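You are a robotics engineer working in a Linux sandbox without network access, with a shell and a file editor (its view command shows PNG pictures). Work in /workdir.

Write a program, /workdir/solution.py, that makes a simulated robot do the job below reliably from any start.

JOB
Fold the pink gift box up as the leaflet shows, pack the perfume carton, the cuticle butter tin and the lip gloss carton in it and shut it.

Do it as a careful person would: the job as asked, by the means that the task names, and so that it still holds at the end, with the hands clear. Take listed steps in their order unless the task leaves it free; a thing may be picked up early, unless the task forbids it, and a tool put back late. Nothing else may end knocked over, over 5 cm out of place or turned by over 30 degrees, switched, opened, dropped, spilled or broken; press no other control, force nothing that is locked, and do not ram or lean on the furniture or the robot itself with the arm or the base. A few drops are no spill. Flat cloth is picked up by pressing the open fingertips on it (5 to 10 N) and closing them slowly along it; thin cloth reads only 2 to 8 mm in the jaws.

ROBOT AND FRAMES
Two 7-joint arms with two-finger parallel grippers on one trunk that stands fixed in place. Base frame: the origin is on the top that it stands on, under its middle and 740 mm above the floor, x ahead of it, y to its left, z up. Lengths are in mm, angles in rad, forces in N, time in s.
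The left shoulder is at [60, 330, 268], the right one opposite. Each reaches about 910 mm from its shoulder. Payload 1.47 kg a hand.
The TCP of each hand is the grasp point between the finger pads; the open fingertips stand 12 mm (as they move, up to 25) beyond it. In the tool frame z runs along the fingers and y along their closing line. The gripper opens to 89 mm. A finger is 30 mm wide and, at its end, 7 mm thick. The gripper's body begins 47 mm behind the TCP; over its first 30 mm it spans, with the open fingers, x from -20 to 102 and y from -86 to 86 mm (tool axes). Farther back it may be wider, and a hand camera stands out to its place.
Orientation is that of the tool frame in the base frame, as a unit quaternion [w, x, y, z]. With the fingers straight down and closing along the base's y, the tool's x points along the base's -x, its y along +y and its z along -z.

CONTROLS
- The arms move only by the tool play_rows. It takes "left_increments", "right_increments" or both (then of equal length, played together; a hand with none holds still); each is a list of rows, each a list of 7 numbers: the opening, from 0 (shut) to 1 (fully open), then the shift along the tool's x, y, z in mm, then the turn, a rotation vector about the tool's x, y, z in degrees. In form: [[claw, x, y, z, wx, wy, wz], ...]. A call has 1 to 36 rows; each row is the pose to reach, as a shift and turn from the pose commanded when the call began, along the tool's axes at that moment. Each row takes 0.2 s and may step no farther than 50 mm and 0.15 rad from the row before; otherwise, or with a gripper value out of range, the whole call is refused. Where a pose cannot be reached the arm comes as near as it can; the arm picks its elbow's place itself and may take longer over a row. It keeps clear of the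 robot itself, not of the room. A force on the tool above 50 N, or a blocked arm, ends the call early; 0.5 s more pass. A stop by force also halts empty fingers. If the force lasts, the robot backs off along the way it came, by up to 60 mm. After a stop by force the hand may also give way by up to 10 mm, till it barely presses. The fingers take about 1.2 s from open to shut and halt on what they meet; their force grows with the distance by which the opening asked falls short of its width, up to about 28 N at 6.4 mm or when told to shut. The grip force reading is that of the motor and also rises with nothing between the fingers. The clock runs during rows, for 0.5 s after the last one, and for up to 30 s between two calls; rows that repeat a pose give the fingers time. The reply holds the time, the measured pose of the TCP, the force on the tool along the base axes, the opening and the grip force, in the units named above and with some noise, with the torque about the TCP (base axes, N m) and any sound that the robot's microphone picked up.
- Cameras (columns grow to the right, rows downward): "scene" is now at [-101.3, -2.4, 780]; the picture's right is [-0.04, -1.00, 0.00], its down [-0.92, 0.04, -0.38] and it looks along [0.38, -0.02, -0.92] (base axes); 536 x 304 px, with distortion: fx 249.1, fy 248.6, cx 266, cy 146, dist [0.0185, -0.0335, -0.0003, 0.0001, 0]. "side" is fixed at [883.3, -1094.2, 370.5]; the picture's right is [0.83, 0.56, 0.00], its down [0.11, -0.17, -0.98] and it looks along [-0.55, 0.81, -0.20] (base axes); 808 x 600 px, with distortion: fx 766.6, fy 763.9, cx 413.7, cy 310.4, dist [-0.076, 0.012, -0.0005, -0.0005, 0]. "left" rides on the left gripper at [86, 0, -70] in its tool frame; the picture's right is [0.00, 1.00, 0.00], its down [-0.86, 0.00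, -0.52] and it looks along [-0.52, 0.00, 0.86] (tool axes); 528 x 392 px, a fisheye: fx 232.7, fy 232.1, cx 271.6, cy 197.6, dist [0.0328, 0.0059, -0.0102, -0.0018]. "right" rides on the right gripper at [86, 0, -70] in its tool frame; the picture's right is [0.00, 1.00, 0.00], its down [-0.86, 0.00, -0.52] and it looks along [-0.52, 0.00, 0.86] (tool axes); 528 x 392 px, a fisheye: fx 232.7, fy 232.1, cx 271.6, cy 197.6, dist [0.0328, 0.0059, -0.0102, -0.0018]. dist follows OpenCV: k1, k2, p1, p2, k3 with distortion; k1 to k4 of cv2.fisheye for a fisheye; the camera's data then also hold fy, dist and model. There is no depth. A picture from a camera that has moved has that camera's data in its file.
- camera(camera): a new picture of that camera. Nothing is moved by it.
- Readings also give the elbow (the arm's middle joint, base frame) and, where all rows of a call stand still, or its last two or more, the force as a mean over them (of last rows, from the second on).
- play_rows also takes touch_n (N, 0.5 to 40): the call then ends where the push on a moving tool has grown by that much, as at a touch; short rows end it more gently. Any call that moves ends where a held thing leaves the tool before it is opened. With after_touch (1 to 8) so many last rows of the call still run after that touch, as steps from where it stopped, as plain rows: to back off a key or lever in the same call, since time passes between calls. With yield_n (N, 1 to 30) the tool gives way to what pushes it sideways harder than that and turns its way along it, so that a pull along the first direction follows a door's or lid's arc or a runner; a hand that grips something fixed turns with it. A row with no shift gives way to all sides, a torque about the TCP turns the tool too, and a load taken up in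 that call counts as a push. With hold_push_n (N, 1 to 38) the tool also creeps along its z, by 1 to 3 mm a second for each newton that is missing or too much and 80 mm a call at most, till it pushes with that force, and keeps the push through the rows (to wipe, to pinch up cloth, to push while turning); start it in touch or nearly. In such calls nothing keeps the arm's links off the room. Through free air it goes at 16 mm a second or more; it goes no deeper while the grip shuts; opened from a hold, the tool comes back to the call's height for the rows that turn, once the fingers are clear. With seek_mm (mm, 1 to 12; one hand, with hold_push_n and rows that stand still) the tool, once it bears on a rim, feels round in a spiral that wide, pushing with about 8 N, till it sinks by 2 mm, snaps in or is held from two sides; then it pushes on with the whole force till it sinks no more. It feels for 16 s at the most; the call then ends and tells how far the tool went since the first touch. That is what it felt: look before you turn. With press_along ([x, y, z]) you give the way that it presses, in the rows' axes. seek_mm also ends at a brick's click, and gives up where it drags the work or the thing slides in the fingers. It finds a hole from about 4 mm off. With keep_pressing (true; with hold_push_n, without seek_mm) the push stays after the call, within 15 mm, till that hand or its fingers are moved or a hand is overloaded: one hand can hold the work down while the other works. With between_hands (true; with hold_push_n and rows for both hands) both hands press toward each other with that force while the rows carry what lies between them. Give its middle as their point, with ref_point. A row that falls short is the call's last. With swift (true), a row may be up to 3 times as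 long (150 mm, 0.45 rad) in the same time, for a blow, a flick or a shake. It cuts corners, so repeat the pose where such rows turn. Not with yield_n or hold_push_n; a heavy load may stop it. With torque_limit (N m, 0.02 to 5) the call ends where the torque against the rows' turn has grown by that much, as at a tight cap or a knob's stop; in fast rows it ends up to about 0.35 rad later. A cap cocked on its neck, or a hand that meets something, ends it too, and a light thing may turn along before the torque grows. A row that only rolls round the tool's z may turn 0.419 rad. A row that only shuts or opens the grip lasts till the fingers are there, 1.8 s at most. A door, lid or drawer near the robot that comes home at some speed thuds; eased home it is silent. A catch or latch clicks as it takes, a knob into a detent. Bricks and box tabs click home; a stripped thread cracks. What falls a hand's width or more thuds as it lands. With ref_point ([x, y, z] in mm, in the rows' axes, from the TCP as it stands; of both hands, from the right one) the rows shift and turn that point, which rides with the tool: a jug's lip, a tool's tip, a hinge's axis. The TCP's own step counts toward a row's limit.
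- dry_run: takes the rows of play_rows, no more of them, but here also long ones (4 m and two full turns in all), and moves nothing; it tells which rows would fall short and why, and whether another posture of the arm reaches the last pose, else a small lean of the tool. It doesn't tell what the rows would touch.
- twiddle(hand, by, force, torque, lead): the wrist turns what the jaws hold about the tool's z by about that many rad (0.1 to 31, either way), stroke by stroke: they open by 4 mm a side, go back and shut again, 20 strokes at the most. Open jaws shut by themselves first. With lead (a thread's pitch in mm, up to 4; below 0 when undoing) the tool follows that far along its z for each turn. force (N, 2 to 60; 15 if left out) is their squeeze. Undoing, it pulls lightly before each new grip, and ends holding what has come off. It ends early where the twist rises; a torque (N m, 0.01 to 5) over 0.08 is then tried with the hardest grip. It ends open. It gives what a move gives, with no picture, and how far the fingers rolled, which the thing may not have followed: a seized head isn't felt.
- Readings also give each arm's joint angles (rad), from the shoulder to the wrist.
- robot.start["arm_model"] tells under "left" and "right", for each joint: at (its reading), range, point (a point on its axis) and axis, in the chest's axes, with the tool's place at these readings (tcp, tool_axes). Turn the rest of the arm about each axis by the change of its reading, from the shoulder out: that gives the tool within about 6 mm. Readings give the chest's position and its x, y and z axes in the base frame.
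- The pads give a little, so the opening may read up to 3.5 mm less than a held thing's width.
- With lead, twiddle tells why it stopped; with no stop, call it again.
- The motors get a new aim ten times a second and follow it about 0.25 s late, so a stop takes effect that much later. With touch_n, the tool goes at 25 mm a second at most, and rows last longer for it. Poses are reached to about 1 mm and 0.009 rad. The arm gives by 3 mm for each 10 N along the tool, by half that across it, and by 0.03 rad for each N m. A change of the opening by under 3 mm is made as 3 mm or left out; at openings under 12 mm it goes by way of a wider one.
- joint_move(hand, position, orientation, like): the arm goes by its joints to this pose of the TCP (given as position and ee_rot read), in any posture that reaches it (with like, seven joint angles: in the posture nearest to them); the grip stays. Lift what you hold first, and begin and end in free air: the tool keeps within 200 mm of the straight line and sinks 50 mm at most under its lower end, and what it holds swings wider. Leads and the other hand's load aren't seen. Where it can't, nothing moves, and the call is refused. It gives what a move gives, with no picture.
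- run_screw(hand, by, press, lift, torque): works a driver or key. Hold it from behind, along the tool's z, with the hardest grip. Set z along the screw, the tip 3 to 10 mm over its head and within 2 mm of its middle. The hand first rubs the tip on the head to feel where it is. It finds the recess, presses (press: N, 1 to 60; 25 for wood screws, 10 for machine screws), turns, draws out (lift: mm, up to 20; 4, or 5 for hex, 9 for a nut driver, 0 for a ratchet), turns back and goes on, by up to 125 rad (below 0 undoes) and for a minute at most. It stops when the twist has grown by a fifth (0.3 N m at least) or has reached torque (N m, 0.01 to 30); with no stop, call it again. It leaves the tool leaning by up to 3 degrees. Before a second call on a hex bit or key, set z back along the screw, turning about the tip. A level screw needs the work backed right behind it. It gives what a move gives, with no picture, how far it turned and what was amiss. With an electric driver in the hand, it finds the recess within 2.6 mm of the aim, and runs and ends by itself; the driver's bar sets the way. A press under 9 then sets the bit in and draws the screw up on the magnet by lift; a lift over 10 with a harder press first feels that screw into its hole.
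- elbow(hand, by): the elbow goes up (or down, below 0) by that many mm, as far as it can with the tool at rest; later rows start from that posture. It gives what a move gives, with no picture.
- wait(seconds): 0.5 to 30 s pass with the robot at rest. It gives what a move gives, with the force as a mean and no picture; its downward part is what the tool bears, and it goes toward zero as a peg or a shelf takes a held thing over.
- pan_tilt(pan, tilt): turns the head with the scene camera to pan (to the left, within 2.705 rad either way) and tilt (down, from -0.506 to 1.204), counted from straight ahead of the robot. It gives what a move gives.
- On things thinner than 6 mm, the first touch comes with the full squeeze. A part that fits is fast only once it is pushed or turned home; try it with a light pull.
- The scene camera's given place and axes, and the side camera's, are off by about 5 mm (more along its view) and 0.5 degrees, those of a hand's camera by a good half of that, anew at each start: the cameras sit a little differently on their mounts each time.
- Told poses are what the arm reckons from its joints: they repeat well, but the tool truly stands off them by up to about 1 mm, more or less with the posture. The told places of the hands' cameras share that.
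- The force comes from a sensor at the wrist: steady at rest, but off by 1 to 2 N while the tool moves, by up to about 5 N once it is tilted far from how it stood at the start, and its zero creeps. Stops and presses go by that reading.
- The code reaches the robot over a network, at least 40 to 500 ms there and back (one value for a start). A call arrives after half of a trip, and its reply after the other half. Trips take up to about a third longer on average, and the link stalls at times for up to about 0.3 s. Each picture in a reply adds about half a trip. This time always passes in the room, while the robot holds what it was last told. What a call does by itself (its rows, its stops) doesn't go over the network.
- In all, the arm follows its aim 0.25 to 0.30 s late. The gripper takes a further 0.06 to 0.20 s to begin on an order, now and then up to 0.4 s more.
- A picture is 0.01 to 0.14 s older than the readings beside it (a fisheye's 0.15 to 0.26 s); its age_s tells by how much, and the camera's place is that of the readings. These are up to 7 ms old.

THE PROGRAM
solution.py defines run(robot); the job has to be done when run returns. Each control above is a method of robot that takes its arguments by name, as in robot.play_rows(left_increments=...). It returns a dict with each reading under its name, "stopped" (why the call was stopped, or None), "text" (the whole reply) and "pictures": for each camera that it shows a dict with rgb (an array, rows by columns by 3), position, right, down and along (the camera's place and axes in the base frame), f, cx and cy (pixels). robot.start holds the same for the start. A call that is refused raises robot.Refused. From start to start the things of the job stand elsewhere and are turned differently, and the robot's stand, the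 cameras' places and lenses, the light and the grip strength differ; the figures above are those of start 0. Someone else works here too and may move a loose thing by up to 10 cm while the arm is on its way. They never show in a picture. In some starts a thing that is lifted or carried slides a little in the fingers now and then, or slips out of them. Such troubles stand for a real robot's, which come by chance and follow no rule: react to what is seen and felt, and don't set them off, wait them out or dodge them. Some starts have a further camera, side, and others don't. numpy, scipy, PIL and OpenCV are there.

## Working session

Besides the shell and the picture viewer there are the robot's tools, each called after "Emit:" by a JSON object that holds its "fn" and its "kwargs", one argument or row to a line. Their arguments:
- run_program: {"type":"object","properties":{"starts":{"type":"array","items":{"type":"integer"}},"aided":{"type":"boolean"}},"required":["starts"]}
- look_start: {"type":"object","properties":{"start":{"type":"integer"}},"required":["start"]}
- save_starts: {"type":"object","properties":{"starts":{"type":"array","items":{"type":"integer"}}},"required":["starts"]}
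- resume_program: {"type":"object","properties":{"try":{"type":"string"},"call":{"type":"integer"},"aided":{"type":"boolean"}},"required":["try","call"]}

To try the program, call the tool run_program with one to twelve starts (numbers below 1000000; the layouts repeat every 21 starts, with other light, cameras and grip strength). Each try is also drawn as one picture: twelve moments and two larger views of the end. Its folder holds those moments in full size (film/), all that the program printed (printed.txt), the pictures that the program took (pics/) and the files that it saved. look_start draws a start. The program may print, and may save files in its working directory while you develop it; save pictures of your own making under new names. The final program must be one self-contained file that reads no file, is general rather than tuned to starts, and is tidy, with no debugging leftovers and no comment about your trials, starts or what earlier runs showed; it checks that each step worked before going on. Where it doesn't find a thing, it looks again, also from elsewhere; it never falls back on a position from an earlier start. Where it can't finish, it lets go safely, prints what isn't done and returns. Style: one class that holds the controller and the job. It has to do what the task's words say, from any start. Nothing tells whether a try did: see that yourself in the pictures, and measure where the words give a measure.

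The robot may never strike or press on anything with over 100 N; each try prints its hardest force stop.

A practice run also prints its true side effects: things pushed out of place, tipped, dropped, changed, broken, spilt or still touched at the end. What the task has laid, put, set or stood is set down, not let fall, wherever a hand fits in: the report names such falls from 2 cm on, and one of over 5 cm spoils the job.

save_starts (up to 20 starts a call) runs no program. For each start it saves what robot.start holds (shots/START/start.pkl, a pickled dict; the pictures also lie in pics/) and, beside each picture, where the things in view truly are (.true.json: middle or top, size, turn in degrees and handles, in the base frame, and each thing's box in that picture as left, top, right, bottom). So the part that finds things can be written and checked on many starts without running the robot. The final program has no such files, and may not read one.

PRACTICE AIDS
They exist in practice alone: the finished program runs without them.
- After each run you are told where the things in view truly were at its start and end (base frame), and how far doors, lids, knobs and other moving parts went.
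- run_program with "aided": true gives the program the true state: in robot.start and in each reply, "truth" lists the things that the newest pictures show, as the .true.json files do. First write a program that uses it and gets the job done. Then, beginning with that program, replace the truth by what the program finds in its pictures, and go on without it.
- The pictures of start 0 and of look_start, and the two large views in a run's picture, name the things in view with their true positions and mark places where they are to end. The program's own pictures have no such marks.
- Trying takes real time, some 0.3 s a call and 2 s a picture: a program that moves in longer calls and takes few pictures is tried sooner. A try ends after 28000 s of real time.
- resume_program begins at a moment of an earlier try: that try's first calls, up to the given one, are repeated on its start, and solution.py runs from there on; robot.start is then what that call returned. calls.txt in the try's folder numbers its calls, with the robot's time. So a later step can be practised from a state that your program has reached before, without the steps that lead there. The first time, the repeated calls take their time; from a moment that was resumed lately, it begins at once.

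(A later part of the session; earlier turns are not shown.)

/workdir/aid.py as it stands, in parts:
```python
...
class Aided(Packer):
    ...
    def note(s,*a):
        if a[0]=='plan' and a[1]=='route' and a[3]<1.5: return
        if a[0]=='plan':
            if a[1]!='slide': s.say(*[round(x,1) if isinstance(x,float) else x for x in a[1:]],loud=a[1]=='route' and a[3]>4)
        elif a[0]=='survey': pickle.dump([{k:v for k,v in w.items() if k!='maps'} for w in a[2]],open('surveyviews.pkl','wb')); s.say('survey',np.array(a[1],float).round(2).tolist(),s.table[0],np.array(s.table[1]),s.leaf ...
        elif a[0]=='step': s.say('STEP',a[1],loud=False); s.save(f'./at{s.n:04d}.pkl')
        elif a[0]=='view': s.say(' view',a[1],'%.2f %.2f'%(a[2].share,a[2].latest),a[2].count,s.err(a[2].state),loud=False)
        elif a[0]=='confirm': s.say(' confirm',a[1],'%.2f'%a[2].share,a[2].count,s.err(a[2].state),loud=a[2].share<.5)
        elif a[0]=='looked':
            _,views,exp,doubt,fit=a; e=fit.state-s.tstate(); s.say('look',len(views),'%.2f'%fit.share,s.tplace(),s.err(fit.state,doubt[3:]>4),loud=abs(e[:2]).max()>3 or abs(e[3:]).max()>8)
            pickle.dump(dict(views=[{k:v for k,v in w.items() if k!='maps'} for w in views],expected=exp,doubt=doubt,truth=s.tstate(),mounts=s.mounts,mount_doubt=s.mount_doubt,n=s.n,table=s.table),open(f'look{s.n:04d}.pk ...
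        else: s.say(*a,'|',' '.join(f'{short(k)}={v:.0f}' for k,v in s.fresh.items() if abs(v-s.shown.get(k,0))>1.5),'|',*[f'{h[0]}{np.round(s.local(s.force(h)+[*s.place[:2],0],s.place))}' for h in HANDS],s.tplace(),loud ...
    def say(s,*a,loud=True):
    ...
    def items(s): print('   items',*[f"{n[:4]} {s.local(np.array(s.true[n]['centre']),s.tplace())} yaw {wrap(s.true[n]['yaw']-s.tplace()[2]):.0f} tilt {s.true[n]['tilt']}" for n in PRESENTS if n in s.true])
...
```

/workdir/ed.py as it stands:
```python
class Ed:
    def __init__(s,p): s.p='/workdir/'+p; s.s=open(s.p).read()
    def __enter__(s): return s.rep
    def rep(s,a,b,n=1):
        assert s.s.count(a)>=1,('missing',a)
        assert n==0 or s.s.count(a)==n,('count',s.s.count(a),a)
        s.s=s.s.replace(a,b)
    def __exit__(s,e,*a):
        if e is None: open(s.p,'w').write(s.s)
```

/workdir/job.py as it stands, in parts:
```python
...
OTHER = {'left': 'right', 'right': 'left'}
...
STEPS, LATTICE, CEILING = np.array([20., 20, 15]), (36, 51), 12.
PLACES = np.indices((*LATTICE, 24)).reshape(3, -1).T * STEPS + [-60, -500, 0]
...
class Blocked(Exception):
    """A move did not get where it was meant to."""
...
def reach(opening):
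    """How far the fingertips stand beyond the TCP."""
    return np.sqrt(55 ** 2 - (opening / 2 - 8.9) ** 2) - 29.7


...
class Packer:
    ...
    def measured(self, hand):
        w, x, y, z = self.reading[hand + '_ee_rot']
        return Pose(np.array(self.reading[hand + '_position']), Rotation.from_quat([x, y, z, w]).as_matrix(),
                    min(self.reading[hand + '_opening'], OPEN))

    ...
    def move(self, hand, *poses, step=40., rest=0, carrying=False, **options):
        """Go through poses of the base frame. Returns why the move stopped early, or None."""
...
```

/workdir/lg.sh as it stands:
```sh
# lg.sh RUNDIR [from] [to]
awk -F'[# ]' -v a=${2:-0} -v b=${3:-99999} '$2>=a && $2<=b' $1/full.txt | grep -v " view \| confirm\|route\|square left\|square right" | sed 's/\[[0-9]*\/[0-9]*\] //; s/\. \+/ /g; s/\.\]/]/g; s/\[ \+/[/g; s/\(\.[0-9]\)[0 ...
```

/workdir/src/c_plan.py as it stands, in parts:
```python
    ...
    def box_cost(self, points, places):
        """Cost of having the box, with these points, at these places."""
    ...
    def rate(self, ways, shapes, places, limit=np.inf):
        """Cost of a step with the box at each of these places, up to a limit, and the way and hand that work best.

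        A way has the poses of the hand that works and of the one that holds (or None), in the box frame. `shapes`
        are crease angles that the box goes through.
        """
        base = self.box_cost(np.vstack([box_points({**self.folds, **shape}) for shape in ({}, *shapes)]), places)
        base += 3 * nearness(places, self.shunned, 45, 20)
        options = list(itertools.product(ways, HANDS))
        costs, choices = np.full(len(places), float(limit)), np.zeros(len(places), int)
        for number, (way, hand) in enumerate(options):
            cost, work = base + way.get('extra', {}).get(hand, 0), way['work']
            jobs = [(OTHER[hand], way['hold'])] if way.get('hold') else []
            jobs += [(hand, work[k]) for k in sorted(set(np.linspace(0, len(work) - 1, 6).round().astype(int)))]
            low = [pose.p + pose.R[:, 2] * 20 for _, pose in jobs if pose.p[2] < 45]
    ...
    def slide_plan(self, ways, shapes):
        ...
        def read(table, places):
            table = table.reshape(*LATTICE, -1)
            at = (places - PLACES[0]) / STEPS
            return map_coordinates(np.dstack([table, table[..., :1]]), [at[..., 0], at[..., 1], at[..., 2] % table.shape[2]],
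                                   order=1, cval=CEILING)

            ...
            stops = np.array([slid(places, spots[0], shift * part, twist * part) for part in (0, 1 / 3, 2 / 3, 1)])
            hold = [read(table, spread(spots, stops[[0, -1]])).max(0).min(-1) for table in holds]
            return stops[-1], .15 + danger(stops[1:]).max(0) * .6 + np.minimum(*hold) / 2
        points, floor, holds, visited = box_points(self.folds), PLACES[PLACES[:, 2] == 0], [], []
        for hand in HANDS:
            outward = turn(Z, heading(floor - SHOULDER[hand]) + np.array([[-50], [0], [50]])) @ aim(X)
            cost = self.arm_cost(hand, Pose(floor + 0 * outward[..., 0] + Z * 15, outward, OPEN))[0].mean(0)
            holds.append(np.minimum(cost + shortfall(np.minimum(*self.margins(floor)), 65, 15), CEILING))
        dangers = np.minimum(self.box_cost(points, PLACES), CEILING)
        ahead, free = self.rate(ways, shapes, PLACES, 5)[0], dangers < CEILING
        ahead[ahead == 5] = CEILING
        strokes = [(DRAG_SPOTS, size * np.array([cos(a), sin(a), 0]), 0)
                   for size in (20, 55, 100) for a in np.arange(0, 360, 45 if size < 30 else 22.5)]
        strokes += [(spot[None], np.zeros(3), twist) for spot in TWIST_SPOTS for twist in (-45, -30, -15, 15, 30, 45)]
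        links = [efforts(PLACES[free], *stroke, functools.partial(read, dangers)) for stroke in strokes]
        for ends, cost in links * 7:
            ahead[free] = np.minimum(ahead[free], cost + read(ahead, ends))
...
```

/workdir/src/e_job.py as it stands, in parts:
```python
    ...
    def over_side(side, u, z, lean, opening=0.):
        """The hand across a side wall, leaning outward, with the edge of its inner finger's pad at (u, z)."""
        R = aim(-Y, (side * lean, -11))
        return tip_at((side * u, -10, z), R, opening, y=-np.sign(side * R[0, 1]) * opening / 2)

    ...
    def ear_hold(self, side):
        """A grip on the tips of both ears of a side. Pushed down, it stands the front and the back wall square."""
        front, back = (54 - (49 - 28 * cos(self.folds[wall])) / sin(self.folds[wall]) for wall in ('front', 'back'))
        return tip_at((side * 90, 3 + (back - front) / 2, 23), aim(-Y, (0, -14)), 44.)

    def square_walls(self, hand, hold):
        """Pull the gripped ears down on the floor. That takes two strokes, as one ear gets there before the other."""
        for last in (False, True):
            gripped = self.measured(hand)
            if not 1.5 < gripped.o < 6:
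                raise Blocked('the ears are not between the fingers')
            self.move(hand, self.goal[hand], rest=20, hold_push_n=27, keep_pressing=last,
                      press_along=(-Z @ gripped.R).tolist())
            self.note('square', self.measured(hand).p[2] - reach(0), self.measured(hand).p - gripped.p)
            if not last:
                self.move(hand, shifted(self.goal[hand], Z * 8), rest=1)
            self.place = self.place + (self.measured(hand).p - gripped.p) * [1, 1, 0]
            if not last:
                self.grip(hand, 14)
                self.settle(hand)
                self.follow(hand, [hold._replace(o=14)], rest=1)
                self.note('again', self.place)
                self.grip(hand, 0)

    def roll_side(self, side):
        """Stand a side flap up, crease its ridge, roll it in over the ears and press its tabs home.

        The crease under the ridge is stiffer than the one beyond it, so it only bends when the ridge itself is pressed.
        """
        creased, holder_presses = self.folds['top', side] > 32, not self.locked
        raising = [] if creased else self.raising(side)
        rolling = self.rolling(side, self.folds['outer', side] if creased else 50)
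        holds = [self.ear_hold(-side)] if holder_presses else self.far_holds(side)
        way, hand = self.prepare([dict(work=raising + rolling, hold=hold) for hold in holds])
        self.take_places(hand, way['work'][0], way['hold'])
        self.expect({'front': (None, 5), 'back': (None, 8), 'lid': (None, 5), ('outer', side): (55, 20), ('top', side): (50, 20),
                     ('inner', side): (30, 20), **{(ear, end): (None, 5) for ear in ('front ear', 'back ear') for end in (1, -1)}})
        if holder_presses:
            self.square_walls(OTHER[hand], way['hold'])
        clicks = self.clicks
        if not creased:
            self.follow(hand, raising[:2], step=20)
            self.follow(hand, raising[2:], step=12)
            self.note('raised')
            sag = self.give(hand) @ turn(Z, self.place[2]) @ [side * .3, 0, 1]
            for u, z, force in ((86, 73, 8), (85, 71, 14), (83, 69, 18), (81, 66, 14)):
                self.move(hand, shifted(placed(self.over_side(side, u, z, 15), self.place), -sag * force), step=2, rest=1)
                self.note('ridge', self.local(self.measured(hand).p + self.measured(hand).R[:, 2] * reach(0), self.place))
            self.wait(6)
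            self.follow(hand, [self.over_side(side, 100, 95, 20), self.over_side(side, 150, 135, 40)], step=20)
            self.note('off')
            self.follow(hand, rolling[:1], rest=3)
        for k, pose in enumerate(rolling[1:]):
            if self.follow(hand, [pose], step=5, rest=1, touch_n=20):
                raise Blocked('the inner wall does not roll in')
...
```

```bash
cd /workdir; cat > t.py <<'E'
from ed import Ed
s=open('src/e_job.py').read()
with Ed('src/e_job.py') as rep:
    a=s.index("    def square_walls(self, hand, hold):"); b=s.index("    def roll_side(self, side):")
    rep(s[a:b],'''    def square_walls(self, hand):
        """Pull the gripped ears down on the floor, and keep them there."""
        gripped = self.measured(hand)
        if not 1.5 < gripped.o < 6:
            raise Blocked('the ears are not between the fingers')
        self.move(hand, self.goal[hand], rest=25, hold_push_n=27, keep_pressing=True, press_along=(-Z @ gripped.R).tolist())
        self.note('square', self.measured(hand).p[2] - reach(0), self.measured(hand).p - gripped.p)

''')
    rep("self.square_walls(OTHER[hand], way['hold'])","self.square_walls(OTHER[hand])")
    rep("for u, z, force in ((86, 73, 8), (85, 71, 14), (83, 69, 18), (81, 66, 14)):","for u, z, lean, force in ((86, 73, 15, 8), (85, 71, 13, 14), (83, 68, 6, 18), (81, 65, 0, 14)):")
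    rep("self.over_side(side, u, z, 15)","self.over_side(side, u, z, lean)")
    rep("(side * 90, 3 + (back - front) / 2, 23)","(side * 90, 3 + (back - front) / 2, 25)")
with Ed('src/c_plan.py') as rep:
    rep('''        base = self.box_cost(np.vstack(''','''        if len(places) > 4000:
            parts = [self.rate(ways, shapes, part, limit) for part in np.array_split(places, 2)]
            return np.r_[parts[0][0], parts[1][0]], parts[0][1] + parts[1][1]
        base = self.box_cost(np.vstack(''')
    rep("        dangers = np.minimum(self.box_cost(points, PLACES), CEILING)","        dangers = np.minimum(np.hstack([self.box_cost(points, part) for part in np.array_split(PLACES, 12)]), CEILING)")
with Ed('aid.py') as rep:
    rep("if abs(v-s.shown.get(k,0))>1.5),'|'","if abs(v-s.shown.get(k,0))>.8),'|'")
    rep("s.shown.update(s.fresh)","s.shown.update({k:v for k,v in s.fresh.items() if abs(v-s.shown.get(k,0))>.8})")
E
python t.py; python build.py
```

```text
(no output)
```

Emit:
{"fn": "resume_program", "kwargs": {
  "try": "063_start0",
  "call": 381,
  "aided": true
}}

```text
start 0: the program ran to its end; ended at 1247 s after 50 calls; force stops 0; side effects: gift is still touched; gift right front ear is still touched; gift right back ear is still touched; gift right side is still touched; gift left side is still touched; gift left inner is still touched; picture: runs/067_start0/film.png
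truly, at the start (base frame, mm): pink gift box middle [195.0, -210.0, 2.0], turned 90.0 degrees; perfume carton middle [242.0, 240.0, 13.0], turned -6.0 degrees; pink gift box inside top [191.0, -210.0, 3.0], turned 90.0 degrees; cuticle butter tin middle [234.0, 160.0, 13.0], turned -6.0 degrees; lip gloss carton middle [249.0, 309.0, 13.0], turned -6.0 degrees; pink gift box right front ear middle [279.0, -96.0, 2.0], turned to -0.0 degrees (shut 90.0, open 0.0); pink gift box front wall middle [281.0, -210.0, 2.0], turned to 0.0 degrees (shut 90.0, open 0.0); pink gift box right outer wall middle [195.0, -85.0, 2.0], turned to -0.0 degrees (shut 90.0, open 0.0); present tray middle [241.0, 230.0, 5.0], turned -6.0 degrees; pink gift box right wall top middle [194.0, -51.0, 2.0], turned to 0.0 degrees (shut 90.0, open 0.0); pink gift box right inner wall middle [194.0, -16.0, 2.0], turned to 0.0 degrees (shut 90.0, open 0.0); pink gift box left front ear middle [280.0, -324.0, 2.0], turned to -0.0 degrees (shut 90.0, open 0.0); pink gift box right back ear middle [111.0, -97.0, 2.0], turned to 0.0 degrees (shut 90.0, open 0.0); pink gift box back wall middle [110.0, -211.0, 2.0], turned to -0.0 degrees (shut 90.0, open 0.0); pink gift box left outer wall middle [196.0, -335.0, 2.0], turned to -0.0 degrees (shut 90.0, open 0.0); pink gift box left wall top middle [197.0, -370.0, 2.0], turned to 0.0 degrees (shut 90.0, open 0.0)
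truly, at the end (base frame, mm): pink gift box middle [222.0, -161.0, 2.0], turned 106.0 degrees; perfume carton middle [242.0, 240.0, 13.0], turned -6.0 degrees; pink gift box inside top [218.0, -162.0, 4.0], turned 106.0 degrees; cuticle butter tin middle [234.0, 160.0, 13.0], turned -6.0 degrees; lip gloss carton middle [249.0, 309.0, 13.0], turned -6.0 degrees; pink gift box left wall top middle [246.0, -248.0, 66.0], turned to 80.8 degrees (shut 90.0, open 0.0); pink gift box left inner wall middle [243.0, -238.0, 37.0], turned to 87.3 degrees (shut 90.0, open 0.0); pink gift box left outer wall middle [247.0, -251.0, 34.0], turned to 89.1 degrees (shut 90.0, open 0.0); pink gift box left front ear middle [274.0, -239.0, 32.0], turned to 89.4 degrees (shut 90.0, open 0.0); pink gift box right front ear middle [226.0, -66.0, 31.0], turned to 91.5 degrees (shut 90.0, open 0.0); pink gift box right back ear middle [169.0, -82.0, 31.0], turned to 91.4 degrees (shut 90.0, open 0.0); pink gift box right outer wall middle [188.0, -40.0, 2.0], turned to 0.8 degrees (shut 90.0, open 0.0); pink gift box left back ear middle [217.0, -255.0, 33.0], turned to 89.4 degrees (shut 90.0, open 0.0); pink gift box right wall top middle [179.0, -7.0, 2.0], turned to 0.0 degrees (shut 90.0, open 0.0); pink gift box left lid wing middle [201.0, -275.0, 118.0], turned to -0.9 degrees (shut 90.0, open 0.0); pink gift box front wall middle [273.0, -146.0, 33.0], turned to 91.2 degrees (shut 90.0, open 0.0)
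truly, parts that move: pink gift box right front ear turns from 90 (shut) to 0 (open) degrees: -0 at the start, -0 to 91.7 on the way, 91.5 at the end; pink gift box front wall turns from 90 (shut) to 0 (open) degrees: 0 at the start, 0 to 92.6 on the way, 91.2 at the end; pink gift box right outer wall turns from 90 (shut) to 0 (open) degrees: -0 at the start, -0 to 2.4 on the way, 0.8 at the end; pink gift box right wall top turns from 90 (shut) to 0 (open) degrees: 0 at the start, 0 to 0 on the way, 0 at the end; pink gift box right inner wall turns from 90 (shut) to 0 (open) degrees: 0 at the start, 0 to 0 on the way, -0 at the end; pink gift box left front ear turns from 90 (shut) to 0 (open) degrees: -0 at the start, -0 to 90 on the way, 89.4 at the end; pink gift box right back ear turns from 90 (shut) to 0 (open) degrees: 0 at the start, 0 to 91.7 on the way, 91.4 at the end; pink gift box back wall turns from 90 (shut) to 0 (open) degrees: -0 at the start, -0 to 90.6 on the way, 90.6 at the end
BLOCKED 431 the side walls did not close over the ears [[0.84, 0.27, 0.31, 2.38, 0.29, 0.55, 1.16], [-0.04, -0.39, 0.51, 2.94, 0.33, 0.77, -0.12]]
         ~^^^    d.roll_side(-1); d.look(); d.note('step','after')  File "/workdir/job.py", line 1428, in roll_sidejob.Blocked: the side walls did not close over the ears
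```

```bash
cd /workdir; r=$(ls -d runs/* | tail -1); W=120 sh lg.sh $r 397 | sed 's/| l\[/l[/' | head -90
```

```text
#397 look 1 0.8 [220 -158 105] err u+0.9 v-1.8 y+0.1 fe+=82+3
#397 0.1 right [221.5 -156.6  105.1] None
#407 square 5.8 [3.2  -2.1 -18.3] | fe+=91 be+=91 front=93 back=91 l[7 -0 27] r[0 0 -1] [220 -159 105]
#409 raised | t-=18 i-=48 o-=90 w-=-1 fe-=90 be-=90 front=92 l[6 0 25] r[-2 2 5] [220 -159 105]
#410 ridge [-84.7 -11 74.2] | t-=39 i-=47 l[5 1 25] r[1 0 11] [221 -159 105]
#411 ridge [-83.9 -10.7  70.1] | t-=67 i-=36 o-=89 l[5 1 25] r[-2 -0 13] [221 -159 105]
#412 ridge [-79.8 -10.5  64.7] | t-=80 i-=46 l[5 1 25] r[1 -2 10] [221 -159 105]
#413 ridge [-78 -9.5  61.8] | t-=86 l[5 1 26] r[2 -2 6] [221 -159 105]
#415 off | i-=27 t-=52 l[7 2 29] r[1 -0 -0] [220 -160 105]
#417 roll 0 | fe-=88 o-=49 be-=87 l[6 2 29] r[0 -0 -0] [221 -160 105]
#418 roll 1 | o-=52 l[6 2 27] r[0 -0 -0] [221 -160 105]
#419 roll 2 | o-=65 be-=88 l[6 2 28] r[-0 -0 -1] [221 -160 105]
#420 roll 3 | o-=80 fe-=89 be-=89 l[6 2 28] r[-1 0 -1] [221 -160 105]
#421 roll 4 | o+=1 o-=90 fe-=90 be-=90 l[6 1 28] r[-5 1 0] [221 -160 105]
#422 roll 5 | o+=2 l[6 0 28] r[-4 -1 -1] [221 -160 106]
#423 roll 6 | t-=66 i-=44 l[6 0 26] r[-4 1 -1] [221 -160 106]
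#424 roll 7 | t-=79 o+=0 i-=38 l[4 1 26] r[-2 -0 2] [222 -160 106]
#425 roll 8 | t-=82 i-=47 l[5 1 27] r[-4 0 4] [222 -160 106]
#426 roll 9 | t-=87 i-=50 l[5 1 28] r[-5 0 5] [222 -160 106]
#427 roll 10 | t-=91 i-=52 l[5 1 28] r[-4 -1 4] [222 -160 106]
#428 roll 11 | i-=58 t-=98 l[5 1 28] r[-6 -1 5] [221 -160 106]
#429 roll 12 | i-=67 t-=95 o-=89 l[5 1 28] r[-1 1 2] [221 -160 106]
#430 roll 13 | t-=84 i-=83 l[4 1 27] r[1 2 1] [222 -161 106]
#431 shut 18.4 | t-=81 i-=87 l[5 1 27] r[0 1 1] [222 -161 106]
```

```bash
cd /workdir && wc -l src/*.py aid.py
```

```text
  217 src/a_base.py
  193 src/a_bb_vision.py
   20 src/a_c_class.py
  143 src/b_move.py
  270 src/c_plan.py
  265 src/d_see.py
  526 src/e_job.py
   67 aid.py
 1701 total
```

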